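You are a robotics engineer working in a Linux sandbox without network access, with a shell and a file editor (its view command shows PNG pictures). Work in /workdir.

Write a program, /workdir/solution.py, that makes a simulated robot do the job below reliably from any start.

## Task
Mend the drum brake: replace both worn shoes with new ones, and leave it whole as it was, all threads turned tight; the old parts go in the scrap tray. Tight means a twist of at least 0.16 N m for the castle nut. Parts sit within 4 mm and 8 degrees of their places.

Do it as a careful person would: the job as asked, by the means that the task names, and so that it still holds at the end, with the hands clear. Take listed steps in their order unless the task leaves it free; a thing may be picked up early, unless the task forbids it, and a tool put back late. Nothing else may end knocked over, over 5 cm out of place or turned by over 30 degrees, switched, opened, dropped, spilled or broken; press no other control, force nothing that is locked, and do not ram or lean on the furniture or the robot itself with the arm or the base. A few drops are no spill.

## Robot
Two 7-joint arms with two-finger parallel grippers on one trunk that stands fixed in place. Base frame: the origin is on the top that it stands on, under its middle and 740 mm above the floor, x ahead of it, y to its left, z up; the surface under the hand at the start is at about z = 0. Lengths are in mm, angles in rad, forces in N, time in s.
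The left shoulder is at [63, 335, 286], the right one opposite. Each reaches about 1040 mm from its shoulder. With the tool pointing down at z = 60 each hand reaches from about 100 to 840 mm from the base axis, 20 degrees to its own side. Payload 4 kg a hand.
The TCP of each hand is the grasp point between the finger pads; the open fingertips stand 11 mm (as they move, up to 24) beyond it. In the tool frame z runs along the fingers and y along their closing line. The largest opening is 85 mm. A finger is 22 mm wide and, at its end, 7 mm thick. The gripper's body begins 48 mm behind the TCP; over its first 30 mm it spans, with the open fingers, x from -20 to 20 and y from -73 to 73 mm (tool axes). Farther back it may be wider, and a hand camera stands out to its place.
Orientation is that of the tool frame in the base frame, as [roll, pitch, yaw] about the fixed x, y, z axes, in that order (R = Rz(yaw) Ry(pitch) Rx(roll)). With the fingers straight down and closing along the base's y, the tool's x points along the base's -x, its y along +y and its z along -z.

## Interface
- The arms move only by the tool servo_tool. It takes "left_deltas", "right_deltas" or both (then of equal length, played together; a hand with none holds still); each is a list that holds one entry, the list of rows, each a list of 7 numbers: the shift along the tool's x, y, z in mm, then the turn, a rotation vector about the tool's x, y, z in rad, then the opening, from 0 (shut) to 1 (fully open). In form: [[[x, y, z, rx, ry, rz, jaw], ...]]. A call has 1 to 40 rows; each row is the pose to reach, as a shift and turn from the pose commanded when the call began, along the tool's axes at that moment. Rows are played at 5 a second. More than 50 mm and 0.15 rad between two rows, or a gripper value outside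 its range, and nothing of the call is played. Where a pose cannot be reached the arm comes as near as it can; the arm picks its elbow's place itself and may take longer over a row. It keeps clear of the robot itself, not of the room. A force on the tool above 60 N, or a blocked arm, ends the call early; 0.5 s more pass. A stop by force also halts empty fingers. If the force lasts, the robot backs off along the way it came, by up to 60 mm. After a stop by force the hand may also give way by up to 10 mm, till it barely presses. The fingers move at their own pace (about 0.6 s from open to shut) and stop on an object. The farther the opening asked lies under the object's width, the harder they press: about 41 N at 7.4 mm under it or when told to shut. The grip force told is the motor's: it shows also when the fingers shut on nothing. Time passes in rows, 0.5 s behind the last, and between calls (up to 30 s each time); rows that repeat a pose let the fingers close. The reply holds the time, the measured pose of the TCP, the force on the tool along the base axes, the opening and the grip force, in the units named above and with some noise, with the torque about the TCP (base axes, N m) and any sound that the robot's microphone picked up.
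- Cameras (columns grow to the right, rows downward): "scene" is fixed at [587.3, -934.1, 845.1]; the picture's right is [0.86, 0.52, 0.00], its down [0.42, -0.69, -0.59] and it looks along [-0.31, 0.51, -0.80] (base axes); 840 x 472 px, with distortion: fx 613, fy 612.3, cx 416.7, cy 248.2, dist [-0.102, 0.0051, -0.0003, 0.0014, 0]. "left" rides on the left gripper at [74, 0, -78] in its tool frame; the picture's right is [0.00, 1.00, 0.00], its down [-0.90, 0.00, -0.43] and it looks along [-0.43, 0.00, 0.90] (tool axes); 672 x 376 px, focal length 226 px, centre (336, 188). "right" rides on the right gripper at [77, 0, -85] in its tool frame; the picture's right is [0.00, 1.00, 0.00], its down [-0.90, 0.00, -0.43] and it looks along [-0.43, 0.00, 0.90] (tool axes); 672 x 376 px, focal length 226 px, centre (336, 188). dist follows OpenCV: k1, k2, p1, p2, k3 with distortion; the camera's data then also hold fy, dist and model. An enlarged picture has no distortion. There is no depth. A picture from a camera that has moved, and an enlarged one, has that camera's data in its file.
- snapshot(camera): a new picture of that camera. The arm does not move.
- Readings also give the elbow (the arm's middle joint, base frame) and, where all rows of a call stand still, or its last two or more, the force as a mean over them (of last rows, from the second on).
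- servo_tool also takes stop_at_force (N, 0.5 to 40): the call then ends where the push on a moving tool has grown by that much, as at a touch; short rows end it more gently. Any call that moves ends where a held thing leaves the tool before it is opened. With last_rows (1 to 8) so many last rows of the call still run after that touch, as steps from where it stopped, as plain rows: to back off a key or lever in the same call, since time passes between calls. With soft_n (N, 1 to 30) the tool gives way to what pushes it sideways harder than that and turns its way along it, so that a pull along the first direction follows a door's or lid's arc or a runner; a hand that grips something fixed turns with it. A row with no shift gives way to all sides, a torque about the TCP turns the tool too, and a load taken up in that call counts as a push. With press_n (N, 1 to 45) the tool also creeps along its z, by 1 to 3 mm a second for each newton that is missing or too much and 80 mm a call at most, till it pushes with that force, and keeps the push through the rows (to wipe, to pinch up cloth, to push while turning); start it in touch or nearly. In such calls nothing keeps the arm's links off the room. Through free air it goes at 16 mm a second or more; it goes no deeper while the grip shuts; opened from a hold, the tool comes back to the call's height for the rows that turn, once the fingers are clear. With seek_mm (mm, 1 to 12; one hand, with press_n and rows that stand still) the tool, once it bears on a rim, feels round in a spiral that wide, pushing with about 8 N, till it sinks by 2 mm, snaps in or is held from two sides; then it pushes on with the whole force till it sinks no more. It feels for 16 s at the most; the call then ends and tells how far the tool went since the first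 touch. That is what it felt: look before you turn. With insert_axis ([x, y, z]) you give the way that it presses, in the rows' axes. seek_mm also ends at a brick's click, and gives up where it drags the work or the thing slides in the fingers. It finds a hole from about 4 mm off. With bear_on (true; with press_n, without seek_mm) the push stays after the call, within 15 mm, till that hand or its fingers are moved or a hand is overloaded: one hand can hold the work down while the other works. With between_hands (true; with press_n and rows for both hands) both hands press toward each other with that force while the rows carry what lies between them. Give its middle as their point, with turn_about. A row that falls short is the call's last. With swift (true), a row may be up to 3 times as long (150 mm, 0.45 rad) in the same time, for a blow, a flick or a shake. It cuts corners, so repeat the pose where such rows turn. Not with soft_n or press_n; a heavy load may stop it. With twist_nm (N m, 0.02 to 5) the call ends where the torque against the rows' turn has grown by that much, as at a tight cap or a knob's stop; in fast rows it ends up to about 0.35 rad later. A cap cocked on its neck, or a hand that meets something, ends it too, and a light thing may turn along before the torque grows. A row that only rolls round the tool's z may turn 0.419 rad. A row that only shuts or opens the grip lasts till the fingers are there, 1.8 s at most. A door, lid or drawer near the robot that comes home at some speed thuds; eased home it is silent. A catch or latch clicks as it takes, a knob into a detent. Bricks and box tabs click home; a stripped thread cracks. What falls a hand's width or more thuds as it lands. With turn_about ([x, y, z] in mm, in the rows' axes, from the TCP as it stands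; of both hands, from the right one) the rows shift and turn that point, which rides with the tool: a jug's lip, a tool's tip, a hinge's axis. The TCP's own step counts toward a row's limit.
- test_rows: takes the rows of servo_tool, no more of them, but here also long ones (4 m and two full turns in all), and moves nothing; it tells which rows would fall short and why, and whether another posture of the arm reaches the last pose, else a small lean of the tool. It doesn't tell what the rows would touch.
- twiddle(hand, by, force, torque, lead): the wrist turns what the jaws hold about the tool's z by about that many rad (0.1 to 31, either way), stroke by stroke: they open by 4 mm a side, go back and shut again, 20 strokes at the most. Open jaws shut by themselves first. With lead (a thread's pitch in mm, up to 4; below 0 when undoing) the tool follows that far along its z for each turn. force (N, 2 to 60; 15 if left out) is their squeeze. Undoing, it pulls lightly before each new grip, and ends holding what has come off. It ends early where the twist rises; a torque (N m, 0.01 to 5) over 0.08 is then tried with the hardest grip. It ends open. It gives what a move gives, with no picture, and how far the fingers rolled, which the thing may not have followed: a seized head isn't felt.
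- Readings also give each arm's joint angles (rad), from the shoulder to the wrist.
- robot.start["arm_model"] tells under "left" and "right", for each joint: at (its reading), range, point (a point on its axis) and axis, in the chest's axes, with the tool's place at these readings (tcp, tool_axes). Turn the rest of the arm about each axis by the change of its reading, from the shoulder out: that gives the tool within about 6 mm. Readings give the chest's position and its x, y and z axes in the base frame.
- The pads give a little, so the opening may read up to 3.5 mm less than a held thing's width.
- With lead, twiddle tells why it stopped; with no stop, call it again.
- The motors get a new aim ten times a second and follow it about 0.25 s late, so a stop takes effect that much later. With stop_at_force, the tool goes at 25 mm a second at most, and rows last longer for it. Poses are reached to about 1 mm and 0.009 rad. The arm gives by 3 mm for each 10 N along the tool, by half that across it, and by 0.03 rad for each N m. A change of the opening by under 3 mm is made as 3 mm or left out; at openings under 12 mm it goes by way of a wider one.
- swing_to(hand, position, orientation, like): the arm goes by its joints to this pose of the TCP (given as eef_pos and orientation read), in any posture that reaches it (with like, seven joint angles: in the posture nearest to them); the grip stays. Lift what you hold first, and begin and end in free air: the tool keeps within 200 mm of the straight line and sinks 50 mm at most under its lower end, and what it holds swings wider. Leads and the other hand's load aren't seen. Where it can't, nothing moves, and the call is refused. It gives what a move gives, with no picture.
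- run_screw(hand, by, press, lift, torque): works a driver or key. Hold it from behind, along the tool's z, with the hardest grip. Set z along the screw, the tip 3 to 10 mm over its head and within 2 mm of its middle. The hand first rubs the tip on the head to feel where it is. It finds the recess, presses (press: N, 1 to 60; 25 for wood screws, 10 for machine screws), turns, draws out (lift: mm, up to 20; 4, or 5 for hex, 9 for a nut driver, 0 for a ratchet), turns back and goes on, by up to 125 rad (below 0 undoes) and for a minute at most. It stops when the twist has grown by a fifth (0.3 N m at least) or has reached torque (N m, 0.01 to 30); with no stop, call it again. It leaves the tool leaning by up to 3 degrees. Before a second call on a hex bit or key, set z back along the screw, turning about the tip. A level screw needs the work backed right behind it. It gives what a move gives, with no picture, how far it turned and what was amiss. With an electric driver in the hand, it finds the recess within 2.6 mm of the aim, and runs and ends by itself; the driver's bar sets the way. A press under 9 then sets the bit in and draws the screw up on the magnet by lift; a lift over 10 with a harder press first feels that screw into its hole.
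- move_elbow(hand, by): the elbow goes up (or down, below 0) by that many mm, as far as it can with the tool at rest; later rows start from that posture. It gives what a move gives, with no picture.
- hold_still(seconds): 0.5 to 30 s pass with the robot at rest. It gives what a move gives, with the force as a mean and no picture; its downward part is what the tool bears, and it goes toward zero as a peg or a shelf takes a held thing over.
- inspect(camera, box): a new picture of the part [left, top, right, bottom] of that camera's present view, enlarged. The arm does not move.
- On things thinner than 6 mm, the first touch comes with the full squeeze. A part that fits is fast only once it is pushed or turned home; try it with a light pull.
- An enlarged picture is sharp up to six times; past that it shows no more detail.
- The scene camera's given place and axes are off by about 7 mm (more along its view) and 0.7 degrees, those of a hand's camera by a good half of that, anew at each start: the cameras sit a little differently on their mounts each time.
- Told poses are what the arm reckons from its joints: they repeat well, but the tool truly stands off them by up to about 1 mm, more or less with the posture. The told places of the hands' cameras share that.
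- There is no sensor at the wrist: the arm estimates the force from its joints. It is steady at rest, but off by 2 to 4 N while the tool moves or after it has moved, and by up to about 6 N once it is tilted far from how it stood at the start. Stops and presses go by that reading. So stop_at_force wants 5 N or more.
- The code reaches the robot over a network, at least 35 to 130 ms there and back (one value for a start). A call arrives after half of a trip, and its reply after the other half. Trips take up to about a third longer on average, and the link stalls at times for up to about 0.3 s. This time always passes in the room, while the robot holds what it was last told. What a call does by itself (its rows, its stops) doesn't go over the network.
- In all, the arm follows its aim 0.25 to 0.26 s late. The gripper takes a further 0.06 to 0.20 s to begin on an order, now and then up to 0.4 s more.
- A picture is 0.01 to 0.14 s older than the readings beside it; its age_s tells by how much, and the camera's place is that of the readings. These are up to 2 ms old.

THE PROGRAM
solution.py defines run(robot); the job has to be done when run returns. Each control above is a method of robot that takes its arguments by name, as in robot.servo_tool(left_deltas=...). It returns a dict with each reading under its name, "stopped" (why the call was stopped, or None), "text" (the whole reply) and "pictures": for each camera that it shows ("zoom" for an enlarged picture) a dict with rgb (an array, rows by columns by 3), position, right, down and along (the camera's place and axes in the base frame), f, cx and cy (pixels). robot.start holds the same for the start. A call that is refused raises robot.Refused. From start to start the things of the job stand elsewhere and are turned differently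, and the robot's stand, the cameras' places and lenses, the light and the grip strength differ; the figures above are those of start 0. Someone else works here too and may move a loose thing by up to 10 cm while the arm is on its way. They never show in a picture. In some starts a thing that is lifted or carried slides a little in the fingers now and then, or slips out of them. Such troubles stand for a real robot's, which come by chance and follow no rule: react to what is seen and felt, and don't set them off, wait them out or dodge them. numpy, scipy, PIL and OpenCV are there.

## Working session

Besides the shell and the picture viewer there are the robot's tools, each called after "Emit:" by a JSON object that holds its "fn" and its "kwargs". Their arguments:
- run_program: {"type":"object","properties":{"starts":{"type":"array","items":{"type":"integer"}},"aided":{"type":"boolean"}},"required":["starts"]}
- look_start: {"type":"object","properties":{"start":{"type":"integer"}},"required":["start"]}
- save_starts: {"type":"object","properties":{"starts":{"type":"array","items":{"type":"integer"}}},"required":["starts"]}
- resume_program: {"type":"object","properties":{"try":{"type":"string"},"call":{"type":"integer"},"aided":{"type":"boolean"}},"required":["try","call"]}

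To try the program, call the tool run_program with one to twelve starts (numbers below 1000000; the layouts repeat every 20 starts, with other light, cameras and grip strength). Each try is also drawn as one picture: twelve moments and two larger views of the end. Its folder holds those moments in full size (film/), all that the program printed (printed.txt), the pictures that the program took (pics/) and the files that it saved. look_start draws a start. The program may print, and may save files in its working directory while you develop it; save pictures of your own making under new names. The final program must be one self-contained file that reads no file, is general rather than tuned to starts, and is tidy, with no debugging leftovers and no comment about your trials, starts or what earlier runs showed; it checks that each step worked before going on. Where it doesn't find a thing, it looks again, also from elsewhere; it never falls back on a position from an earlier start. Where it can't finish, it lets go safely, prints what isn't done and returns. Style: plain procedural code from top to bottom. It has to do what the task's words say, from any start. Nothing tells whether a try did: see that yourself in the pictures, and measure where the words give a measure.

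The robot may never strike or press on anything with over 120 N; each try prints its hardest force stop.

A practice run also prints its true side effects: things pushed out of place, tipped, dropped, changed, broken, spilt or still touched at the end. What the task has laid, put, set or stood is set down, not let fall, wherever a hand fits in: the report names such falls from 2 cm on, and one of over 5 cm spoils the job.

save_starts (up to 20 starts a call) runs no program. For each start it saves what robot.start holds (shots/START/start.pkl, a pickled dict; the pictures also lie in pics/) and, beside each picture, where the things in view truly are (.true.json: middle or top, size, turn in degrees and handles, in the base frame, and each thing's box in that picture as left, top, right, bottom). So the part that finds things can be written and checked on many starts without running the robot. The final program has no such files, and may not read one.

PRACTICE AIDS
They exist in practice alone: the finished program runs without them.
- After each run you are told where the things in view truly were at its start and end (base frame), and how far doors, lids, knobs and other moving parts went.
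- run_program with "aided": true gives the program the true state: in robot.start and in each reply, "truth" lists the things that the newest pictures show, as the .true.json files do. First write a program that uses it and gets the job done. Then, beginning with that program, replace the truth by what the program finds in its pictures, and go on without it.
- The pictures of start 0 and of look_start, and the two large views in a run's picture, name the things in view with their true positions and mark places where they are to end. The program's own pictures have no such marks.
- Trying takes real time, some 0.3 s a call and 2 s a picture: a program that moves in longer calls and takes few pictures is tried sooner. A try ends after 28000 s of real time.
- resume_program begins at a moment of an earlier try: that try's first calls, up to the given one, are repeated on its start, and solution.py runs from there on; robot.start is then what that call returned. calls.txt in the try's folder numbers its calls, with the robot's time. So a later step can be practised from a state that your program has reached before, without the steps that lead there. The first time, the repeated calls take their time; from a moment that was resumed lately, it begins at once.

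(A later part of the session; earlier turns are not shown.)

```bash
cd /workdir; cat src/00_head.py src/10_geom.py src/20_parts.py src/30_vis.py
```

```text
"""Replace both shoes of a drum brake, using the right arm and its hand camera."""
import functools
import itertools
import math

import cv2
import numpy as np
from scipy.ndimage import distance_transform_edt, label, maximum_filter1d
from scipy.spatial.transform import Rotation

STATE = {}
WORLD = {}


class Stuck(Exception):
    """The job cannot go on."""


# ---------------------------------------------------------------- poses and solids

UP = np.array([0.0, 0.0, 1.0])
ON_ITS_SIDE = np.array([[0.0, 0.0, 1.0], [1.0, 0.0, 0.0], [0.0, 1.0, 0.0]])


def unit(heading):
    return np.array([math.cos(math.radians(heading)), math.sin(math.radians(heading)), 0.0])


def wrap(angle, period=360.0):
    return (angle + period / 2) % period - period / 2


def pose(position=(0, 0, 0), yaw=0.0, pitch=0.0, roll=0.0):
    """A 4 x 4 pose from a position and angles in degrees."""
    T = np.eye(4)
    T[:3, :3] = Rotation.from_euler('ZYX', [yaw, pitch, roll], degrees=True).as_matrix()
    T[:3, 3] = position
    return T


def carry(T, points):
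    return np.asarray(points, float) @ T[:3, :3].T + T[:3, 3]


def shifted(T, by):
    return pose(by) @ T


def raised(T, by):
    return shifted(T, by * UP)


def yaw_of(T):
    return math.degrees(math.atan2(T[1, 0], T[0, 0]))


def tilt_of(T):
    return math.degrees(math.acos(np.clip(T[2, 2], -1, 1)))


def levelled(T):
    return pose(T[:3, 3], yaw_of(T))


def nudge(step):
    """The small motion given by three shifts in mm and three turns in degrees."""
    T = np.eye(4)
    T[:3, :3] = Rotation.from_rotvec(np.radians(step[3:6])).as_matrix()
    T[:3, 3] = step[:3]
    return T


def disc(at, radius, z0, z1, bore=0.0, arc=None, show='nfs', axes=np.eye(3)):
    """An upright cylinder, tube or sector. show names the edges to trace: near rim, far rim, sides, contour."""
    return dict(at=np.array(at[:2], float), radius=radius, bore=bore, arc=arc, z=(z0, z1), show=show, axes=axes)


def prism(corners, z0, z1, bore=0.0, show='nfs', axes=np.eye(3)):
    """An upright prism over a convex outline, perhaps with a hole through its middle."""
    corners = np.array(corners, float)[:, :2]
    sides = np.roll(corners, -1, 0) - corners
    normals = sides[:, ::-1] * [1, -1] / np.linalg.norm(sides, axis=1, keepdims=True)
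    normals *= np.sign(((corners - corners.mean(0)) * normals).sum(1))[:, None]
    return dict(at=corners.mean(0), corners=corners, normals=normals, bore=bore, arc=None, z=(z0, z1), show=show, axes=axes)


def block(at, length, width, z0, z1, yaw=0.0, **more):
    outline = np.array([[1, 1, 0], [-1, 1, 0], [-1, -1, 0], [1, -1, 0]]) * [length / 2, width / 2, 0]
    return prism(carry(pose((at[0], at[1], 0), yaw), outline), z0, z1, **more)


def hexagon(at, flats, z0, z1, yaw=0.0, **more):
    return prism([at[:2] + flats / math.sqrt(3) * unit(yaw + 30 + 60 * k)[:2] for k in range(6)], z0, z1, **more)


def distance(solids, points):
    """How far the points lie outside the solids; below zero inside."""
    nearest = np.full(points.shape[:-1], 1e4)
    for s in solids:
        P = points @ s['axes']
        x, y = P[..., 0] - s['at'][0], P[..., 1] - s['at'][1]
        if 'corners' in s:
            walls = [x * n[0] + y * n[1] - (c - s['at']) @ n for c, n in zip(s['corners'], s['normals'])]
        else:
            walls = [np.sqrt(x * x + y * y) - s['radius']]
        if s['bore']:
            walls.append(s['bore'] - np.sqrt(x * x + y * y))
        if s['arc']:
            a, b = unit(s['arc'][0]), unit(s['arc'][1])
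            walls += [x * a[1] - y * a[0], y * b[0] - x * b[1]]
        across, along = functools.reduce(np.maximum, walls), np.maximum(s['z'][0] - P[..., 2], P[..., 2] - s['z'][1])
        corner = np.sqrt(np.maximum(across, 0) ** 2 + np.maximum(along, 0) ** 2)
        nearest = np.minimum(nearest, corner + np.minimum(np.maximum(across, along), 0))
    return nearest


def outline(s, gap):
    """Points round a solid's ground plan, their outward normals, and its corners."""
    points, normals, (a0, a1) = [], [], s['arc'] or (0, 360)
    for r, sign in ((s.get('radius'), 1), (s['bore'], -1)):
        if r:
            count = max(12, int(math.radians(a1 - a0) * r / gap))
            angles = np.radians(a0 + (a1 - a0) * (np.arange(count) + 0.5) / count)
            out = np.stack([np.cos(angles), np.sin(angles)], -1)
            points.append(s['at'] + r * out)
            normals.append(sign * out)
    if 'corners' in s:
        straight, corners = zip(s['corners'], np.roll(s['corners'], -1, 0), s['normals']), list(s['corners'])
    else:
        straight = [(s['at'] + s['bore'] * unit(a)[:2], s['at'] + s['radius'] * unit(a)[:2], unit(a + side)[:2])
                    for a, side in zip(s['arc'] or (), (-90, 90))]
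        corners = [end for a, b, _ in straight for end in (a, b)]
    for a, b, normal in straight:
        count = max(2, int(np.linalg.norm(b - a) / gap))
        points.append(a + np.outer((np.arange(count) + 0.5) / count, b - a))
        normals.append(np.tile(normal, (count, 1)))
    return np.vstack(points), np.vstack(normals), corners


def skin(solids, gap):
    """Points on the rims and walls of the solids."""
    points = []
    for s in solids:
        flat, _, corners = outline(s, gap)
        levels = np.linspace(*s['z'], int((s['z'][1] - s['z'][0]) / gap) + 2)
        points.append(np.array([[*p, z] for z in levels for p in [*flat, *corners]]) @ s['axes'].T)
    return np.vstack(points)


def edges(solids, eye, gap):
    """Points on the traced edges of the solids as seen from eye, and the edges' directions."""
    rows = []
    for s in (s for s in solids if s['show']):
        flat, normals, corners = outline(s, gap)
        local, seen_from, ones = [], eye @ s['axes'], np.ones((len(flat), 1))
        for z, other_z, sign in ((s['z'][1], s['z'][0], 1), (*s['z'], -1)):
            rim = np.hstack([flat, z * ones, normals[:, ::-1] * [-1, 1], 0 * ones, normals, sign * ones])
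            if ('n' if sign * (seen_from[2] - other_z) > 0 else 'f') in s['show']:
                local.append(rim)
            elif 'c' in s['show']:
                local.append(rim[((seen_from[:2] - flat) * normals).sum(1) * sign * (seen_from[2] - z) < 0])
        if 's' in s['show']:
            x, y = seen_from[:2] - s['at']
            if not corners and math.hypot(x, y) > 1.5 * s['radius']:
                spread = math.degrees(math.acos(s['radius'] / math.hypot(x, y)))
                corners = [s['at'] + s['radius'] * unit(math.degrees(math.atan2(y, x)) + k * spread)[:2] for k in (-1, 1)]
            count = max(1, int((s['z'][1] - s['z'][0]) / gap))
            for c in corners:
                out = (c - s['at']) / np.linalg.norm(c - s['at'])
                local.append([[*c, z, 0, 0, 1, *out, 0] for z in np.interp(np.arange(count) + 0.5, (0, count), s['z'])])
        if local:
            rows.append(np.vstack(local).reshape(-1, 3, 3) @ s['axes'].T)
    points, ways, outward = np.vstack(rows).transpose(1, 0, 2)
    exposed = distance(solids, points + 0.5 * outward) > 0.2
    return points[exposed], ways[exposed]


# ---------------------------------------------------------------- the parts, each in its own frame

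def finger_solids(opening):
    """Pads, fingers and links of the gripper in the tool's frame."""
    half, tip = opening / 2, tip_reach(opening)
    solids = []
    for side in (1, -1):
        for width, corners in (
                (11.2, [(half, tip), (half + 7.3, tip), (half + 7.3, tip - 38), (half, tip - 38)]),
                (8, [(half + 7, tip - 5), (half + 14.5, tip - 7), (half + 14.5, tip - 42), (half + 7, tip - 42)]),
                (8, [(half + 7, tip - 34), (half + 14.5, tip - 34), (half + 26, tip - 45), (half + 7, tip - 50)]),
                (14, [(half + 20, tip - 48), (half + 26, tip - 44), (half + 31, tip - 47), (66 + half / 4, -66 - half / 2),
                      (58, -76 - half / 2)]),
                (14, [(half + 1.5, tip - 39), (half + 14, tip - 39), (20, -80), (7, -80)]),
                (19, [(half * 0.6 + 3, -42), (half * 0.6 + 17, -42), (20, -84), (7, -84)]),
                (15, [(0, -48), (22, -48), (43, -84), (0, -84)])):
            solids.append(prism(np.array(corners) * [side, 1], -width, width, axes=ON_ITS_SIDE))
    return solids


def tip_reach(opening):
    """How far the fingertips stand beyond the TCP."""
    return math.sqrt(57.5 ** 2 - (opening / 2 - 5.5) ** 2) - 33.0


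@functools.cache
def hand_skin(opening):
    """Points on the whole hand, closest together at the fingers' ends."""
    solids = finger_solids(opening)
    return np.vstack([skin([s], 2.5 if s['corners'][:, 1].max() > 0 else 5.0) for s in solids] + [HAND_BODY])


def both(make):
    return make(1) + make(-1)


HAND_BODY = skin([disc((0, 0), 42, -340, -98), block((-46, 0), 24, 36, -123, -84), block((66, 0), 60, 36, -125, -80),
                  block((55, 0), 46, 92, -172, -133), block((0, 0), 40, 86, -100, -80)], 12.0)
PLATE = [block((0, 0), 160.3, 160.3, 0, 8.5, show='n')] + \
    [s for x in (66.7, -66.7) for y in (66.7, -66.7) for s in (disc((x, y), 8.3, 8.5, 10.2, show='n'), disc((x, y), 6.5, 10, 16, show=''))]
BACKPLATE = [disc((0, 0), 69.5, 41, 45, show='n'), disc((0, 0), 30, 8, 41, show='')]
SPINDLE = [disc((0, 0), 10.5, 45, 75.6, show='ns'), disc((0, 0), 7.5, 75.6, 104, show='s'),
           disc((0, 0), 6, 104, 123, show='s'), disc((0, 0), 5, 123, 124.1, show='n')]
ANCHORS = both(lambda k: [disc((13.6 * k, 48.55 * k), 4, 45, 57, show='s'), disc((13.6 * k, 48.55 * k), 2.9, 57, 58.2, show='n'),
                          block((3.2 * k, -50.8 * k), 5, 13, 45, 58, show='n')])
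BRAKE = PLATE + BACKPLATE + SPINDLE + ANCHORS
SHOE = [disc((0, 0), 53.3, 0, 5.1, bore=36.1, arc=(-68.2, 64.5), show='n'),
        disc((0, 0), 57.9, 0, 22.2, bore=53.2, arc=(-68.2, 63.9), show='n'),
        disc((0, 0), 62, 1, 21.2, bore=57.9, arc=(-62, 57.9), show='n'),
        disc((13.6, 48.55), 8.6, 0, 8, bore=4.8, show='n'),
        disc((0, 0), 57.9, 0, 12.2, bore=42, arc=(-80.2, -68.1), show='n')] + \
    both(lambda k: [disc((33.2, 30.2 * k), 4.8, 5, 19.4, show='ns'), disc((33.2, 30.2 * k), 2.2, 19.4, 26.2, show='s'),
                    disc((33.2, 30.2 * k), 1.2, 26.2, 27.3, show='n')])
SPRING = [disc((0, 0), 5.55, -22, 22, axes=ON_ITS_SIDE, show='s'), disc((0, 0), 1.1, -28, 28, axes=ON_ITS_SIDE, show='s')] + \
    both(lambda k: [disc((33.2 * k, 0), 5.7, -1.2, 1.2, bore=3.1, show='c')])
DRUM = [disc((0, 0), 67, 27, 33.2, bore=8.2, show='n'), disc((0, 0), 67.3, 0.5, 27, bore=63, show='f'),
        disc((0, 0), 19.6, 33, 53.9, bore=8.3, show='ns')] + \
    [s for at in (56 * unit(72 * k) for k in range(5)) for s in (
        disc(at, 7.3, 33, 36.7, show='n'), disc(at, 3.8, 36.7, 49, show='s'), disc(at, 3, 49, 50.4, show='n'))]
WASHER = [disc((0, 0), 15, 0.3, 5.8, bore=8.2, show='nf')]
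NUT = [hexagon(np.zeros(2), 24.1, 0, 11.5, bore=6.3)] + [block(9.1 * unit(60 * k), 4.1, 4.1, 11.5, 15.2, 60 * k, show='n') for k in range(6)]
TRAY = both(lambda k: [block((0, 78.5 * k), 169, 2.5, 0, 34.5, show='n'), block((83.5 * k, 0), 2.5, 159, 0, 34.5, show='n')]) + \
    [block((0, 0), 169, 159, 0, 4, show='')]
ARM = [disc((0, 0), 55, 0, 350)]
SHAPES = dict(brake=BRAKE, shoe=SHOE, spring=SPRING, drum=DRUM, washer=WASHER, nut=NUT, tray=TRAY, arm=ARM)
SKINS = {name: skin(solids, 5.0) for name, solids in SHAPES.items()}
STACK = dict(drum=47.0, washer=101.0, nut=107.0)


def kind(name):
    return name.split()[-1]


def shape(name):
    return SHAPES[kind(name)]


def middle(name):
    return (SKINS[kind(name)].min(0) + SKINS[kind(name)].max(0)) / 2


def girth(name):
    """The radius of a part's ground plan."""
    return np.linalg.norm((SKINS[kind(name)] - middle(name))[:, :2], axis=1).max()


def apart(name, A, B):
    """How far a part's farthest point moves from one pose to the other."""
    return np.linalg.norm(carry(A, SKINS[kind(name)]) - carry(B, SKINS[kind(name)]), axis=1).max()


def held_pose():
    return STATE['tool'] @ np.linalg.inv(STATE['grip'])


def others(name=None):
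    """The shapes and poses of all known things but one, the hand's load included."""
    things = {**WORLD, STATE['held']: held_pose()} if STATE['held'] else WORLD
    return [(shape(other), T) for other, T in things.items() if other != name]


def gaps(points, limit, skip=None):
    """How far each point lies from the known things, up to a limit."""
    gap = np.full(points.shape[:-1], float(limit))
    for name, T in WORLD.items():
        local, extent = carry(np.linalg.inv(T), points), SKINS[kind(name)]
        near = ((local > extent.min(0) - limit) & (local < extent.max(0) + limit)).all(-1)
        if name != skip and near.any():
            gap[near] = np.minimum(gap[near], distance(shape(name), local[near]))
    return gap


def lattice(reaches, steps):
    axes = [np.arange(-int(r / s), int(r / s) + 1) * s for r, s in zip(reaches, steps)]
    return np.stack(np.meshgrid(*axes, indexing='ij'), -1).reshape(-1, len(axes)).astype(float)


def rests(name, T):
    """Whether a part in that pose would touch the bench or another thing without lying inside it."""
    inner = (SKINS[kind(name)][:, None] + lattice([1.2] * 3, [1.2] * 3)).reshape(-1, 3)
    inner = carry(T, inner[distance(shape(name), inner) < -1])
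    gap = np.minimum(gaps(inner, 6, name), inner[:, 2] + 1)
    return gap.min() < 6 and np.mean(gap < 0) < 0.06


def standing(name, turn, place):
    """A part's pose when it is turned like that, with its middle over the place and its lowest point on it."""
    points = carry(turn, SKINS[kind(name)])
    return shifted(turn, place - [*carry(turn, middle(name))[:2], points[:, 2].min()])


# ---------------------------------------------------------------- pictures

GOOD_FIT = 0.5


def make_view(picture, tool=None, opening=None):
    """A picture with its camera; a hand's picture also knows where the fingers were."""
    u, _, vt = np.linalg.svd(np.stack([picture['right'], picture['down'], picture['along']], 1))
    told = pose(picture['position'])
    told[:3, :3] = u @ vt
    return dict(rgb=np.asarray(picture['rgb']), told=told, tool=tool, opening=opening, dist=picture.get('dist'),
                focal=np.array([picture['f'], picture.get('fy', picture['f'])]),
                centre=np.array([picture['cx'], picture['cy']]))


def camera_of(view):
    return view['told'] if view['tool'] is None else view['told'] @ STATE['hand mount']


def project(view, points):
    camera = camera_of(view)
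    local = (np.asarray(points, float) - camera[:3, 3]) @ camera[:3, :3]
    flat = local[..., :2] / np.maximum(local[..., 2:], 1.0)
    if view['dist'] is not None:
        k1, k2, p1, p2, k3 = view['dist']
        x, y = flat[..., 0], flat[..., 1]
        r2 = np.minimum(x * x + y * y, 1.6)
        gain = 1 + r2 * (k1 + r2 * (k2 + r2 * k3))
        flat = np.stack([x * gain + 2 * p1 * x * y + p2 * (r2 + 2 * x * x),
                         y * gain + 2 * p2 * x * y + p1 * (r2 + 2 * y * y)], -1)
    return flat * view['focal'] + view['centre']


def sample(image, pixels):
    """The image's values at pixels of any shape."""
    flat = pixels.reshape(-1, 2).astype(np.float32)
    padded = np.resize(flat, (len(flat) // 512 + 1, 512, 2))
    values = cv2.remap(image, padded, None, cv2.INTER_LINEAR, borderMode=cv2.BORDER_REPLICATE)
    values = values.reshape(len(padded) * 512, -1)
    return values[:len(flat)].reshape(*pixels.shape[:-1], values.shape[1])


def pixel_size(view, point):
    """How many mm one pixel covers at a point."""
    camera = camera_of(view)
    return float((np.asarray(point) - camera[:3, 3]) @ camera[:3, 2] / view['focal'][0])


def cover(view, clouds):
    """The pixels that the clouds of points cover, each taken as convex."""
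    mask = np.zeros(view['rgb'].shape[:2], np.uint8)
    for points in clouds:
        cv2.fillConvexPoly(mask, cv2.convexHull(project(view, points).clip(-2e4, 2e4).astype(np.int32)), 255)
    return mask


def finger_mask(view):
    """The pixels that the hand's own fingers cover."""
    if 'fingers' not in view:
        solids = finger_solids(view['opening']) if view['tool'] is not None else []
        view['fingers'] = cover(view, [carry(view['tool'], skin([s], 100)) for s in solids])
    return view['fingers']


def unhidden(view, pixels):
    """Which pixels lie inside the picture and beside the fingers."""
    inside = ((pixels > 4) & (pixels < np.array(view['rgb'].shape[1::-1]) - 5)).all(-1)
    return inside & (sample(finger_mask(view), pixels)[..., 0] == 0)


def in_sight(view, points, things):
    """Which points the camera sees past the fingers and past the things, given as (solids, pose)."""
    seen = unhidden(view, project(view, points))
    ways = camera_of(view)[:3, 3] - points
    ways /= np.linalg.norm(ways, axis=1, keepdims=True)
    steps = np.concatenate([[0.6, 1.2, 2, 3, 4.2, 5.5], np.arange(7, 40, 2.0), np.arange(42, 125, 4.0)])
    for solids, T in things:
        rays = points[seen, None] + ways[seen, None] * steps[:, None]
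        seen[seen] = (distance(solids, carry(np.linalg.inv(T), rays)) > np.minimum(0.1 * steps - 0.2, 0.4)).all(1)
    return seen


def blur(image, width):
    return cv2.GaussianBlur(image, (0, 0), width).reshape(image.shape)


def shades(view):
    """The picture smoothed, and scaled so that edges in dark and in bright parts count alike."""
    if 'shades' not in view:
        view['shades'] = np.log(blur(view['rgb'].astype(np.float32), 0.9) + 45)
    return view['shades']


def suited(views, solids):
    """The pictures as they best show a part: a spring is told from everything else by being green."""
    if solids is not SPRING:
        return views
    return [dict(view, shades=np.clip((shades(view)[..., 1:2] - shades(view)[..., ::2]).min(-1, keepdims=True), 0, 0.3))
            for view in views]


def slopes(image):
    return [cv2.Sobel(image, cv2.CV_32F, 1 - k, k, scale=0.125).reshape(image.shape) for k in (0, 1)]


def trace(view, solids, T, others=(), gap=None):
    """The visible edge points of a part in its own frame, with their normals in the picture."""
    size = pixel_size(view, T[:3, 3])
    eye = carry(np.linalg.inv(T), camera_of(view)[:3, 3])
    points, ways = edges(solids, eye, gap or max(0.8, 7 * size))
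    here = project(view, carry(T, points))
    along = project(view, carry(T, points + 0.5 * ways)) - here
    length = np.linalg.norm(along, axis=1)
    keep = in_sight(view, carry(T, points), [(solids, T), *others]) & (length * size > 0.1)
    return dict(view=view, points=points[keep], normals=(along[keep] / length[keep, None])[:, ::-1] * [-1, 1], size=size)


def profiles(line, pixels, reach):
    """The edge strength across each traced point, at every pixel from -reach to reach."""
    normals = line['normals'][:, None, None]
    spots = pixels[:, None, None] + np.arange(-reach, reach + 1)[:, None, None] * normals \
        + np.array([-1.5, 0, 1.5])[:, None] * normals[..., ::-1] * [1, -1]
    gx, gy = (sample(g, spots).mean(2) for g in slopes(shades(line['view'])))
    across = np.linalg.norm(gx * normals[:, 0, :, :1] + gy * normals[:, 0, :, 1:], axis=-1)
    sideways = np.linalg.norm(gx * normals[:, 0, :, 1:] - gy * normals[:, 0, :, :1], axis=-1)
    return np.maximum(across - 0.7 * sideways, 0)


def nearest_peaks(strength, width):
    """For each profile the offset of its most likely edge, and how clear that edge is."""
    reach = strength.shape[1] // 2
    middle, before, after = strength[:, 1:-1], strength[:, :-2], strength[:, 2:]
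    offsets = np.arange(1 - reach, reach) + 0.5 * (after - before) / np.maximum(2 * middle - before - after, 1e-6)
    clear = np.where((middle >= before) & (middle > after), middle ** 2 / (middle ** 2 + 0.02 ** 2), 0)
    best = (clear * middle ** 0.3 * np.exp(-0.5 * (offsets / width) ** 2)).argmax(1)
    rows = np.arange(len(best))
    return np.where(clear[rows, best] > 0, offsets[rows, best], 0), clear[rows, best]


def sensitivity(lines, place, x):
    """Where place(x) draws the traced points, and how far each moves across its edge with each unknown."""
    here = place(x)
    moved = [place(x + 0.02 * step) for step in np.eye(len(x))]
    return here, [np.stack([((m[k] - here[k]) * line['normals']).sum(1) / 0.02 for m in moved], 1)
                  for k, line in enumerate(lines)]


def sweep(lines, place, x, trials):
    """Of the trial steps from x, the one that lays the traced points best on edges."""
    here, rates = sensitivity(lines, place, x)
    total = np.zeros(len(trials))
    for line, pixels, rate in zip(lines, here, rates):
        if len(pixels):
            every = max(1, len(pixels) // 350)
            offsets = np.rint(rate[::every].astype(np.float32) @ trials.T.astype(np.float32)).astype(np.int32)
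            reach = int(np.abs(offsets).max()) + 1
            strength = maximum_filter1d(profiles(line, pixels, reach)[::every], 1 + 2 * int(0.35 / line['size']), axis=1)
            strength = (strength / (strength + 0.04)).astype(np.float32)
            total += np.take_along_axis(strength, offsets + reach, 1).sum(0) * every
    return x + trials[total.argmax()]


def settle(lines, place, x, spread, widths=(1.0, 0.6, 0.4, 0.25, 0.25)):
    """Refine the unknowns x until the traced points lie on edges. Also gives the share of points that do."""
    start, share = np.array(x, float), 0.0
    for width in widths:
        here, rates = sensitivity(lines, place, x)
        misses, clear, scales = [], [], []
        for line, pixels in zip(lines, here):
            scale = max(width / line['size'], 1.0 + width)
            offsets, quality = nearest_peaks(profiles(line, pixels, int(2.5 * scale) + 2), scale)
            misses.append(offsets / scale)
            clear.append(quality)
            scales.append(np.full(len(pixels), scale))
        misses, clear = np.concatenate(misses), np.concatenate(clear)
        if len(misses) < 12:
            return x, 0.0
        A, step = np.vstack(rates) / np.concatenate(scales)[:, None], np.zeros(len(x))
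        for _ in range(5):
            weights = clear / (1 + ((misses - A @ step) / 0.6) ** 2) ** 2
            step = np.linalg.solve(A.T @ (A * weights[:, None]) + np.diag(1 / np.square(spread)),
                                   A.T @ (weights * misses) + (start - x) / np.square(spread))
        x = x + step
        share = float(np.mean(clear * (np.abs(misses - A @ step) < 1.0)))
    return x, share


def fit(views, solids, T, frame, reach, others=()):
    """Fit a part's pose to the pictures. reach bounds its three shifts and three turns, along the axes of frame."""
    views, free = suited(views, solids), np.flatnonzero(reach)
    reach = np.array(reach, float)[free]

    def moved(x):
        step = np.zeros(6)
        step[free] = x
        return frame @ nudge(step) @ np.linalg.inv(frame) @ T

    def place(x):
        return [project(line['view'], carry(moved(x), line['points'])) for line in lines]

    x = np.zeros(len(free))
    lines = [trace(view, solids, T, others) for view in views]
    if sum(len(line['points']) for line in lines) < 12:
        return T, 0.0
    size = max(np.linalg.norm(carry(np.linalg.inv(frame) @ T, line['points']), axis=1).max(initial=1) for line in lines)
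    steps = np.where(free < 3, 0.7, 0.7 * 57 / size)
    steps *= max(1, (np.prod(2 * (reach // steps) + 1) / 20000) ** (1 / len(free)))
    x = sweep(lines, place, x, lattice(reach, steps))
    lines = [trace(view, solids, moved(x), others) for view in views]
    x, share = settle(lines, place, x, reach)
    return moved(x), share


def best_of(pairs, key=1):
    return max(pairs, key=lambda pair: pair[key], default=(None, 0.0))


def ground_grid(centre, reach, grid, z=0.0):
    """Points of a level square round centre, indexed by their steps along y and x."""
    steps = np.arange(-int(reach / grid), int(reach / grid) + 1) * grid
    return np.stack(np.broadcast_arrays(centre[0] + steps, centre[1] + steps[:, None], z), -1).astype(np.float32)


def edge_field(views, points):
    """How clearly the pictures show an edge at each point of a level grid, and twice its direction, as a complex number."""
    total, count = 0, 0
    for view in views:
        pixels = project(view, points)
        gx, gy = slopes(sample(shades(view), pixels))
        seen = unhidden(view, pixels)
        total = total + seen * ((gx + 1j * gy) ** 2).sum(-1) / ((gx * gx + gy * gy).sum(-1) + 0.04 ** 2)
        count = count + seen
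    return (total / np.maximum(count, min(len(views), 2))).astype(np.complex64)


def edge_cells(solids, T, grid):
    """The grid cells of a part's edges as seen from above, each with one of twelve directions."""
    points, ways = edges(solids, carry(np.linalg.inv(T), 500 * UP), 2.5 * grid)
    ways = ways @ T[:3, :3].T
    bare = (distance(solids, points[:, None] + np.outer([1.5, 3, 6, 12, 24], T[2, :3])) > 0.05).all(1)
    cells = np.column_stack([carry(T, points) / grid, (np.arctan2(ways[:, 1], ways[:, 0]) / math.pi * 12 + 6.5) % 12 - 0.5])
    return np.unique(np.rint(cells[bare & (np.abs(ways[:, 2]) < 0.75)]).astype(int).clip([-99, -99, 0, 0], [99, 99, 99, 11]), axis=0)


def spot(views, solids, poses, centre, reach, grid, rise=0.0, skip=None):
    """For each pose, where within reach of centre and up to rise higher the part matches best: (score, pose), best first.

    Edges on the bench or on known things do not count, nor do those far from both.
    """
    views = [dict(view, shades=blur(shades(view), 0.35 * grid / pixel_size(view, centre))) for view in suited(views, solids)]
    models = [edge_cells(solids, T, grid) for T in poses]
    border, half, layers = np.abs(np.vstack(models)[:, :2]).max() + 1, int(reach / grid), int(rise / grid) + 1
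    levels, size = np.unique(np.unique(np.vstack(models)[:, 2])[:, None] + np.arange(layers)), 2 * half + 1
    field = np.zeros((12, levels.max() + 1, size + 2 * border, size + 2 * border), np.int16)
    for level in levels[levels > 0]:
        points = ground_grid(centre, (half + border + 0.5) * grid, grid, level * grid)
        gap = np.minimum(gaps(points, 2 * border * grid, skip), level * grid)
        edge = edge_field(views, points) * (gap > 0.6 * grid) * (gap < 2 * border * grid)
        field[:, level] = np.rint(60 * np.multiply.outer(np.exp(-1j * math.pi / 6 * np.arange(12)), edge).real)
    matches = []
    for T, cells in zip(poses, models):
        score = np.zeros((layers, size, size), np.int16)
        for x, y, z, direction in (cells + [border, border, 0, 0]).tolist():
            score += field[direction, z:z + layers, y:y + size, x:x + size]
        z, y, x = np.unravel_index(score.argmax(), score.shape)
        matches.append((score[z, y, x] / 60 / (len(cells) + 5), shifted(T, centre * [1, 1, 0] + grid * np.array([x - half, y - half, z]))))
    return sorted(matches, key=lambda match: -match[0])


def refine(views, name, T, reach):
    """Fit a part among the known things, widely and then narrowly. A washer has no turn to find."""
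    for share in (1, 0.4):
        bounds = share * np.array([*reach[:5], reach[5] * (name != 'washer')])
        T, quality = fit(views, shape(name), T, T @ pose(middle(name)) if reach[2] else pose(carry(T, middle(name))), bounds, others(name))
    return T, quality


def fit_matches(views, name, matches, reach, count):
    """Fit the likeliest matches, a few to each place. Gives (pose, score and quality together), best first."""
    tried, fits = [], []
    for score, T in matches:
        beside = [U for U in tried if np.linalg.norm(carry(U, middle(name)) - carry(T, middle(name))) < 15]
        if len(tried) < count and len(beside) <= count // 4 and all(apart(name, T, U) > 0.25 * girth(name) for U in beside):
            tried.append(T)
            T, quality = refine(views, name, T, reach)
            fits.append((T, (score + quality) * rests(name, T)))
    return sorted(fits, key=lambda pair: -pair[1])
```

```bash
cd /workdir; cat src/40_move.py src/45_plan.py src/50_survey.py
```

```text
# ---------------------------------------------------------------- moving the arm

SHOULDER = np.array([60.0, -330.0, 286.0])
HAND_LENGTH = 309.5
LEAST_STRETCH = 240.0
FINGERS_DOWN = pose(pitch=180)
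HIGH = 320.0
MAP_GRID = 2.0
HAND_CAMERA = pose((77, 0, -85), 90, 0, -25.5)


def note(reply):
    """Keep the readings of a reply."""
    STATE['tool'] = pose(reply['right_eef_pos'], *np.degrees(reply['right_orientation'])[::-1])
    STATE['width'] = reply['right_width']
    STATE['force'] = np.array(reply['right_ft_force'])
    STATE['wrist roll'] = math.degrees(reply['right_joint angles'][6])
    return reply


def spin_between(A, B):
    """The part of the turn from A to B that is about the vertical."""
    change = B[..., :3, :3] @ A[:3, :3].T
    return np.degrees(np.arctan2(change[..., 1, 0] - change[..., 0, 1], change[..., 0, 0] + change[..., 1, 1]))


def posture(T):
    """The wrist's distance from the shoulder, and how far the hand is twisted from facing the arm's foot."""
    wrist = T[..., :3, 3] - HAND_LENGTH * T[..., :3, 2] - SHOULDER
    bearing = np.degrees(np.arctan2(wrist[..., 1], wrist[..., 0]))
    return np.linalg.norm(wrist, axis=-1), wrap(spin_between(FINGERS_DOWN, T) - bearing - 180)


def upright(position, twist):
    """The tool's pose with the fingers straight down and the hand twisted by that much."""
    x, y = position[:2] - SHOULDER[:2]
    return pose(position, math.degrees(math.atan2(y, x)) + 180 + twist) @ FINGERS_DOWN


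def way(A, B, step=40.0, turn=8.0):
    """Poses from A to B. The hand turns the way round that keeps the wrist's roll within its range."""
    spin = spin_between(A, B)
    lean = Rotation.from_matrix(pose(yaw=-spin)[:3, :3] @ B[:3, :3] @ A[:3, :3].T).as_rotvec(degrees=True)

    def poses(spin, count):
        return [pose(A[:3, 3] + t * (B[:3, 3] - A[:3, 3]), t * spin) @ nudge([0, 0, 0, *(t * lean)]) @ shifted(A, -A[:3, 3])
                for t in np.arange(count + 1) / count]

    rolls = np.unwrap([posture(T)[1] for T in poses(spin, 12)], period=360)
    spin -= 360 * round(rolls[-1] / 360) + 360 * round((STATE['wrist roll'] - rolls[0]) / 360)
    return poses(spin, math.ceil(max(np.linalg.norm(B[:3, 3] - A[:3, 3]) / step, math.hypot(spin, *lean) / turn, 1)))[1:]


def play(robot, path, **options):
    """Move the hand through the poses. Gives why it stopped early, or None."""
    path = path + path[-1:]
    for first in range(0, len(path), 20):
        rows = []
        for T in path[first:first + 20]:
            step = np.linalg.inv(STATE['aim']) @ T
            rows.append([*step[:3, 3].tolist(), *Rotation.from_matrix(step[:3, :3]).as_rotvec().tolist(), STATE['jaw'] / 85])
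        reply = note(robot.servo_tool(right_deltas=[rows], **options))
        STATE['aim'] = T
        if reply['stopped'] or 'out of reach' in reply['text']:
            STATE['aim'] = STATE['tool']
            return reply['stopped'] or 'out of reach'
    miss = np.linalg.inv(T) @ STATE['tool']
    trust = 0.4 if np.linalg.norm(miss[:3, 3]) < 2.5 else 1.0
    STATE['aim'] = T @ nudge(trust * np.array([*miss[:3, 3], *Rotation.from_matrix(miss[:3, :3]).as_rotvec(degrees=True)]))
    return None


def go(robot, T, step=40.0, **options):
    return play(robot, way(STATE['aim'], T, step), **options)


def set_jaw(robot, opening):
    """Open or shut the fingers, and give the opening that they come to."""
    STATE['jaw'] = float(np.clip(opening, 0, 85))
    play(robot, [STATE['aim']])
    return STATE['width']


def room(points, skip=None):
    """How far the points stay from the known things, from the bench and from what may stand beside it."""
    cells = np.rint((points[:, :2] - STATE['map'][0, 0, :2]) / MAP_GRID).astype(int).clip(0, len(STATE['map']) - 1)
    least = min(25.0, (points[:, 2] - STATE['heights'][cells[:, 1], cells[:, 0]]).min())
    return gaps(points, least, skip).min() if least > 0 else least


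def headroom(T):
    """How far a pose must rise for the hand and its load to pass freely, and for the arm to reach it."""
    points = hand_skin(round(STATE['width']))[::3]
    if STATE['held']:
        points = np.vstack([points, carry(np.linalg.inv(STATE['grip']), SKINS[kind(STATE['held'])])])
    points = carry(T, points)
    rise = max(0.0, 40 - points[:, 2].min())
    while (lack := 13 - room(points + rise * UP)) > 0 or posture(raised(T, rise))[0] < LEAST_STRETCH:
        rise += max(lack, 4)
    return rise


def travel(robot, goal):
    """Take the hand to a pose: up, round the arm's foot as low as is free, and down. Gives why it stopped, or None."""
    start, step = STATE['aim'], 12.0 if STATE['held'] else 20.0
    path = [start] + way(start, goal, step)
    spokes = np.array([T[:3, 3] - SHOULDER for T in path]) * [1, 1, 0]
    lengths = np.linalg.norm(spokes, axis=1, keepdims=True)
    bends = spokes * (np.linspace(lengths[0], lengths[-1], len(path)) / lengths - 1)
    path = [shifted(T, bend + (min(start[2, 3], goal[2, 3]) - T[2, 3]) * UP) for T, bend in zip(path, bends)]
    rises = np.array([headroom(T) for T in path])
    rises[[0, -1]] = np.maximum(rises[[0, -1]], np.array([start[2, 3], goal[2, 3]]) - path[0][2, 3])
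    path = [raised(T, (rises - step * np.abs(np.arange(len(path)) - k)).max()) for k, T in enumerate(path)]
    return play(robot, way(start, path[0], step) + path[:1] + path + path[-1:] * 2 + way(path[-1], goal, step))


def visit(robot, T):
    """Take the hand to a pose, or to the lowest free place above it. Gives why it stopped, or None."""
    stopped = travel(robot, raised(T, headroom(T)))
    if stopped and not (STATE['held'] and STATE['width'] < 5):
        go(robot, raised(STATE['aim'], 30), 10)
        note(robot.move_elbow(hand='right', by=200))
        stopped = travel(robot, raised(T, headroom(T)))
    return stopped


def look(robot, points=None, margin=6.0):
    """A picture from the hand, enlarged so that it just shows the points."""
    box = [0, 0, 672, 376]
    if points is not None:
        local = carry(np.linalg.inv(STATE['tool'] @ HAND_CAMERA @ STATE['hand mount']), np.reshape(points, (-1, 3)))
        depth = np.maximum(local[:, 2:], 20)
        pixels, border = local[:, :2] / depth * 226 + [336, 188], margin * 226 / depth
        low, high = (pixels - border).min(0), (pixels + border).max(0)
        half = np.array([336, 188]) * np.clip(((high - low) / [672, 376]).max(), 1 / 6, 1)
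        middle = np.clip((low + high) / 2, half, [672, 376] - half)
        box = np.rint([*(middle - half), *(middle + half)]).astype(int).tolist()
    reply = robot.snapshot(camera='right') if box[2] - box[0] > 640 else robot.inspect(camera='right', box=box)
    picture = reply['pictures'].get('zoom') or reply['pictures']['right']
    return make_view(picture, STATE['tool'], STATE['width'])


# ---------------------------------------------------------------- choosing a grip and a place

def grips(width, opening, places, pitches, depths, makeshift=False, rolls=(0,)):
    """Tool poses in a part's frame. The fingers close along each place's y, with their tips each depth past it.

    A part that is taken with a roll about its x turns by that much between the closing fingers.
    """
    held = [(place @ pose(yaw=turn) @ FINGERS_DOWN @ pose(pitch=pitch) @ pose((0, 0, depth - tip_reach(width))), 0.4 * rank)
            for place in places for turn in (0, 180) for pitch in pitches for rank, depth in enumerate(depths)]
    return [dict(pose=pose(roll=roll) @ T, held=T, width=width, opening=opening, makeshift=makeshift, cost=cost + 2 * makeshift)
            for T, cost in held for roll in rolls]


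ALL_ROUND = range(-180, 180, 15)
NUT_FLATS, NUT_CORNERS = ([pose((0, 0, 6), yaw) for yaw in range(first, 180, 60)] for first in (30, 0))
WASHER_RIM, DRUM_HUB = ([pose((0, 0, z), yaw) for yaw in range(0, 180, 15)] for z in (3, 46))
GRIPS = dict(
    nut=grips(24, 38, NUT_FLATS, [0], [4.5]) + grips(24, 36, NUT_FLATS, ALL_ROUND, [7, 4, 1, -2], True)
    + grips(28, 38, NUT_CORNERS, ALL_ROUND, [7, 4, 1, -2], True),
    washer=grips(30, 42, WASHER_RIM, [0], [2]) + grips(30, 38, WASHER_RIM, ALL_ROUND, [7, 2, -1], True),
    drum=grips(40, 58, DRUM_HUB, [-8, 0, 8], [8]) + grips(40, 54, DRUM_HUB, [-30, -15, 0, 15, 30], [6, 2], True),
    spring=grips(12, 15.5, [pose((x, 0, 0)) for x in (-9, -7, 7, 9)], [-18, -14, 0, 14, 18], [0.6], rolls=(-15, -11, 0, 11, 15))
    + grips(12, 15.5, [pose((x, 0, 0), roll=roll) for x in (-16, -8, 0, 8, 16) for roll in range(-90, 91, 45)],
            [-30, -15, 0, 15, 30], [2, 0.5], True, (-15, 0, 15)),
    shoe=grips(10, 18, [pose(56.3 * unit(a) + 14 * UP, a + 90) for a in (-12, 0, 12)], [-30, -24, -18, -9, 0, 9, 18, 24, 30], [2])
    + grips(10, 18, [pose(56.3 * unit(a) + 16 * UP, a + 90) for a in (-20, 0, 20)], range(-60, 61, 15), [2], True)
    + grips(26, 36, [pose(49 * unit(a) + 3 * UP, a + 90) for a in range(-50, 51, 25)], ALL_ROUND, [6], True)
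    + grips(22, 32, [pose(56 * unit(a) + 11 * UP, a, 0, 90) for a in range(-60, 61, 20)], ALL_ROUND, [6], True))


def strain(T, openings):
    """How awkward tool poses are for the arm; infinite where it cannot take them."""
    stretch, twist = posture(T)
    lean = np.degrees(np.arccos(np.clip(-T[..., 2, 2], -1, 1)))
    tips = T[..., 2, 3] + 22 * T[..., 2, 2] - 11 * np.abs(T[..., 2, 0]) - (openings / 2 + 7) * np.abs(T[..., 2, 1])
    cost = (lean / 25) ** 2 + (twist / 110) ** 2 + (np.maximum(290 - stretch, 0) / 50) ** 2
    return np.where((stretch > LEAST_STRETCH) & (stretch < 700) & (lean < 48) & (np.abs(twist) < 150) & (tips > 0), cost, np.inf)


def tightness(T, grip, skip):
    """A cost for how narrowly the hand gets to a pose and away, along its fingers and straight up."""
    wide, shut = hand_skin(grip['opening']), hand_skin(grip['width'])
    least = min(room(carry(T, shut), skip[0]), room(carry(T, wide), skip[1])) + 0.7
    for back in (3, 10, 20, 32, 46, 60):
        if least > 0.9:
            least = min(least, room(carry(T, wide - back * UP), skip[1]), room(carry(T, shut) + back * UP, skip[0]))
    return 1.5 * max(4 - least, 0) + 0.1 * max(10 - least, 0) if least > 0.9 else np.inf


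def plan(name, goals, choice):
    """The best of the grips and goals for moving a part, or None. goals are (cost, pose)."""
    taken, held, openings, costs = (np.array([grip[key] for grip in choice]) for key in ('pose', 'held', 'opening', 'cost'))
    costs = costs + (strain(WORLD[name] @ taken, openings) if name in WORLD else 0)
    usable = np.flatnonzero(np.isfinite(costs))
    totals = np.array([cost + costs[usable] + strain(goal @ held[usable], openings[usable]) for cost, goal in goals])
    taking, best, least, checks = {} if name in WORLD else {0: 0}, None, np.inf, 1500
    for flat in np.argsort(totals, axis=None):
        row, column = divmod(flat, len(usable))
        if totals[row, column] >= least or checks <= 0:
            break
        grip, goal = choice[usable[column]], goals[row][1]
        if column not in taking:
            taking[column], checks = tightness(WORLD[name] @ grip['pose'], grip, (name, None)), checks - 1
        if totals[row, column] + taking[column] < least:
            total, checks = totals[row, column] + taking[column] + tightness(goal @ grip['held'], grip, (name, name)), checks - 1
            if total < least - 0.3:
                best, least, checks = (grip, goal), total, min(checks, 100)
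    return best


def free_places(name, count):
    """Places on bare bench with room for a part, as (cost, point): near it, and far from edges and other things."""
    points = STATE['map'][::6, ::6].reshape(-1, 3).astype(float)
    margin = STATE['inland'][::6, ::6].ravel() - girth(name)
    gap = gaps(points + 5 * UP, girth(name) + 40, name) - girth(name)
    for place in STATE['kept for the drum'] if name != 'drum' else ():
        gap = np.minimum(gap, np.linalg.norm(points - place, axis=1) - girth('drum') - girth(name))
    here = carry(WORLD[name] if name in WORLD else held_pose(), middle(name))
    costs = np.linalg.norm((points - here)[:, :2], axis=1) / 100 \
        + np.maximum(60 - margin, 0) / 25 + np.maximum(38 - gap, 0) / 10 \
        + np.maximum(290 - np.linalg.norm((points - SHOULDER)[:, :2], axis=1), 0) / 30
    costs[(margin < 8) | (gap < 12)] = np.inf
    places = []
    while len(places) < count and np.isfinite(costs.min()):
        places.append((costs.min(), points[costs.argmin()]))
        costs[np.linalg.norm(points - places[-1][1], axis=1) < 30] = np.inf
    return places


def bench_goals(name):
    """Upright poses for a part on the bench. A spring may also lie rolled."""
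    return [(cost + abs(roll) / 8, standing(name, pose(yaw=yaw, roll=roll), place)) for cost, place in free_places(name, 8)
            for yaw in range(0, 360, 30) for roll in ((0, -45, 45, -90, 90) if kind(name) == 'spring' else (0,))]


def lies_free(name, T):
    """Whether a part lies on the bench with room round it."""
    points = carry(T, SKINS[kind(name)])
    return points[:, 2].min() < 3 and abs(T[2, 0]) < 0.1 and room(points + 12 * UP, name) > 5


def tray_goals(name):
    """Poses for a shoe in the tray, the ones off its middle first so that another finds room."""
    goals = []
    for x, y, yaw in itertools.product(range(-45, 46, 15), range(-45, 46, 15), range(0, 360, 30)):
        T = WORLD['tray'] @ standing(name, pose(yaw=yaw), np.array([x, y, 4.0]))
        points = carry(np.linalg.inv(WORLD['tray']) @ T, SKINS['shoe'])
        if (np.abs(points[:, :2]) < [75, 70]).all():
            crowded = room(carry(T, SKINS['shoe']) + 6 * UP, name) < 5
            goals.append((8 * crowded - math.hypot(x, y) / 15, raised(T, 27 * crowded)))
    return goals


def regrip_plan(name, goals):
    """A move to the bench that turns a part so that it can be taken to one of the goals, or at least nearer to upright."""
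    fitting = np.array([grip['pose'] for grip in GRIPS[kind(name)] if not grip['makeshift'] and any(
        np.isfinite(strain(goal @ grip['held'], grip['opening'])) and np.isfinite(tightness(goal @ grip['held'], grip, (name, name)))
        for _, goal in goals[:12])]).reshape(-1, 4, 4)
    upright_goals = [(cost + strain(levelled(T) @ fitting, 18).min(initial=np.inf), T) for cost, T in bench_goals(name)]
    turn = shifted(WORLD[name], -WORLD[name][:3, 3])
    tipped = [nudge([0, 0, 0, *(angle * unit(axis))]) @ turn for axis in range(0, 360, 15) for angle in (30, 45, 60, 75)]
    tipped = sorted((T for T in tipped if tilt_of(T) < tilt_of(turn) - 15), key=tilt_of)[:24]
    choice = plan(name, upright_goals, GRIPS[kind(name)]) or plan(name, [
        (cost + tilt_of(T) / 6, standing(name, pose(yaw=yaw) @ T, place))
        for cost, place in free_places(name, 3) for T in tipped for yaw in range(0, 360, 45)], GRIPS[kind(name)])
    if not choice:
        raise Stuck(f'there is no way to grip the {name}')
    return choice


# ---------------------------------------------------------------- the first look round

CLOSED_BRAKE = PLATE + [dict(s, z=(s['z'][0] + STACK['drum'], s['z'][1] + STACK['drum'])) for s in DRUM[:3]]


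def turns(period, step, z=0.0):
    return [pose((0, 0, z), yaw) for yaw in np.arange(0, period, step)]


def calibrate(views, T):
    """Find how the hand camera sits on its mount, and the brake with its drum, washer and nut. Gives the fit's quality."""
    seen = [fit([view], CLOSED_BRAKE, T, T, (14, 14, 12, 0, 0, 3))[0] for view in views]
    A = np.vstack([np.hstack([-view['told'][:3, :3], np.eye(3, 2)]) for view in views])
    misses, weights = np.concatenate([U[:3, 3] - T[:3, 3] for U in seen]), np.ones(len(A))
    for _ in range(6):
        x = np.linalg.lstsq(A * weights[:, None], misses * weights, rcond=None)[0]
        weights = 1 / np.hypot(1.5, misses - A @ x)
    STATE['hand mount'] = STATE['hand mount'] @ pose(x[:3])
    WORLD['brake'] = shifted(T, (*x[3:], 0)) @ pose(yaw=np.median([yaw_of(np.linalg.inv(T) @ U) for U in seen]))
    for name, z in STACK.items():
        WORLD[name] = WORLD['brake'] @ pose((0, 0, z))
    names = ['brake', *STACK]
    for widths in ((2, 1.3, 0.8, 0.5), (0.6, 0.4, 0.25, 0.25)):
        for name, period in (('drum', 72), ('nut', 60)):
            WORLD[name] = best_of(fit(views, shape(name), WORLD[name] @ U, WORLD[name], (0, 0, 0, 0, 0, 8), others(name))
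                                  for U in turns(period, 12))[0]
        mount, brake = STATE['hand mount'], WORLD['brake']
        lines = [dict(trace(view, shape(name), WORLD[name], others(name)), pose=np.linalg.inv(brake) @ WORLD[name])
                 for view in views for name in names]

        def place(x):
            STATE['hand mount'] = mount @ nudge(x[:6])
            return [project(line['view'], carry(brake @ pose(x[6:9], x[9]) @ line['pose'], line['points'])) for line in lines]

        x, share = settle(lines, place, np.zeros(10), np.array([3, 3, 3, 0.6, 0.6, 0.6, 3, 3, 0.03, 2]), widths)
        place(x)
        for name in names:
            WORLD[name] = brake @ pose(x[6:9], x[9]) @ np.linalg.inv(brake) @ WORLD[name]
    return share


def map_bench(views):
    """Bare bench is where the wood's grain in two pictures agrees. Beyond it anything may stand, the taller the farther."""
    points, grains = ground_grid(WORLD['brake'][:3, 3], 480, MAP_GRID), []
    for view in views:
        pixels = project(view, points)
        image, seen = sample(shades(view), pixels).mean(-1), unhidden(view, pixels)
        grain = blur(image, 0.6) - blur(image, 2)
        grains.append((seen * grain / np.sqrt(blur(grain * grain, 2) + 1e-5), seen))
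    bench = np.any([(blur(a * b, 7) > 0.4 * np.sqrt(blur(a * a, 7) * blur(b * b, 7) + 1e-3)) & sees_a & sees_b
                    for (a, sees_a), (b, sees_b) in itertools.combinations(grains, 2)], 0)
    patches = label(bench | (gaps(points + 3 * UP, 30) < 28))[0]
    bench = patches == patches[len(points) // 2, len(points) // 2]
    STATE.update(map=points, inland=distance_transform_edt(np.pad(bench, 1))[1:-1, 1:-1] * MAP_GRID,
                 heights=np.minimum(2.5 * MAP_GRID * distance_transform_edt(~bench), 290))


def find_brake(robot):
    """Look at the brake from all round, from high up and from close by. Gives the wide pictures."""
    first = [make_view(robot.start['pictures']['scene']), make_view(robot.start['pictures']['right'], STATE['tool'], 85)]
    go(robot, raised(STATE['aim'], max(0, HIGH - STATE['aim'][2, 3])))
    set_jaw(robot, 0)
    for bearing in (0, -40, 40, -80):
        score, T = best_of((spot([view], CLOSED_BRAKE, turns(90, 5), SHOULDER + (250, 0, 0), 450, 3)[0] for view in first), 0)
        if score > 0.31:
            centre, wide, near = T[:3, 3], [], []
            go(robot, upright(centre + HIGH * UP, 0))
            for twist in (-135, -45, 45, 135):
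                go(robot, upright(centre + HIGH * UP, twist) @ pose((100, 0, 0)))
                wide.append(look(robot))
            score, T = spot(wide, CLOSED_BRAKE, turns(90, 3), centre, 50, 2)[0]
        if score > 0.28:
            centre = T[:3, 3]
            go(robot, upright(centre + HIGH * UP, 135))
            for twist, side in ((135, 35), (45, -35), (-45, 35), (-135, -35)):
                go(robot, upright(centre + 180 * UP, twist) @ pose((-10, side, 0)))
                near.append(look(robot, centre + 70 * UP, 85))
            if calibrate(near + wide, T) > 0.5:
                return wide
            STATE['hand mount'] = np.eye(4)
        go(robot, raised(STATE['aim'], HIGH - STATE['aim'][2, 3]))
        go(robot, upright(SHOULDER * [1, 1, 0] + 350 * unit(bearing) + HIGH * UP, 90))
        first = [look(robot), make_view(robot.snapshot(camera='scene')['pictures']['scene'])]
    raise Stuck('the brake was not found')


def survey(robot):
    """Find the brake, the scrap tray, the two new shoes and the bare bench."""
    WORLD['arm'] = pose(SHOULDER * [1, 1, 0])
    views = find_brake(robot)
    centre = WORLD['brake'][:3, 3]
    for bearing in (45, 135, 225, 315):
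        for name, period in (('tray', 180), ('first new shoe', 360), ('second new shoe', 360)):
            if name not in WORLD:
                matches = spot(views, shape(name), turns(period, 5), centre, 430, 2.5)
                T, score = fit_matches(views, name, matches, (5, 5, 0, 0, 0, 10), 6)[0]
                if score > (1.0 if name == 'tray' else 0.8):
                    WORLD[name] = T
        if len(WORLD) == 8:
            STATE['first views'], STATE['first world'] = views[:4], dict(WORLD)
            return map_bench(views)
        go(robot, raised(STATE['aim'], HIGH - STATE['aim'][2, 3]))
        for twist in (-90, 90):
            go(robot, upright(centre + 130 * unit(bearing) + HIGH * UP, twist))
            views.append(look(robot))
    raise Stuck('the scrap tray or a new shoe was not found')


def inner_parts(brake):
    """Where the worn shoes and the springs belong on a brake."""
    return {f'{which} {name}': brake @ pose(yaw=yaw) @ pose(place) for which, yaw in (('first', 0), ('second', 180))
            for name, place in (('worn shoe', (0, 0, 45)), ('spring', (0, 30.2, 66)))}


def look_inside(robot):
    """Find which way round the shoes and springs lie in the open brake."""
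    brake, views = WORLD['brake'], []
    for twist in (-45, 45, 135, -135):
        visit(robot, upright(brake[:3, 3] + 165 * UP, twist) @ pose((-25, 0, 0)))
        views.append(look(robot, brake[:3, 3] + 60 * UP, 70))
        trials = []
        for turned in (brake, brake @ pose(yaw=90)):
            WORLD.update(inner_parts(turned), brake=turned)
            fits = {name: fit(views, shape(name), T, T, (3, 3, 0, 0, 0, 3), others(name)) for name, T in inner_parts(turned).items()}
            trials.append(({'brake': turned, **{name: T for name, (T, _) in fits.items()}}, np.mean([q for _, q in fits.values()])))
        found, quality = best_of(trials)
        WORLD.update(found)
        if quality > GOOD_FIT:
            return
    raise Stuck('the shoes and springs were not found in the brake')
```

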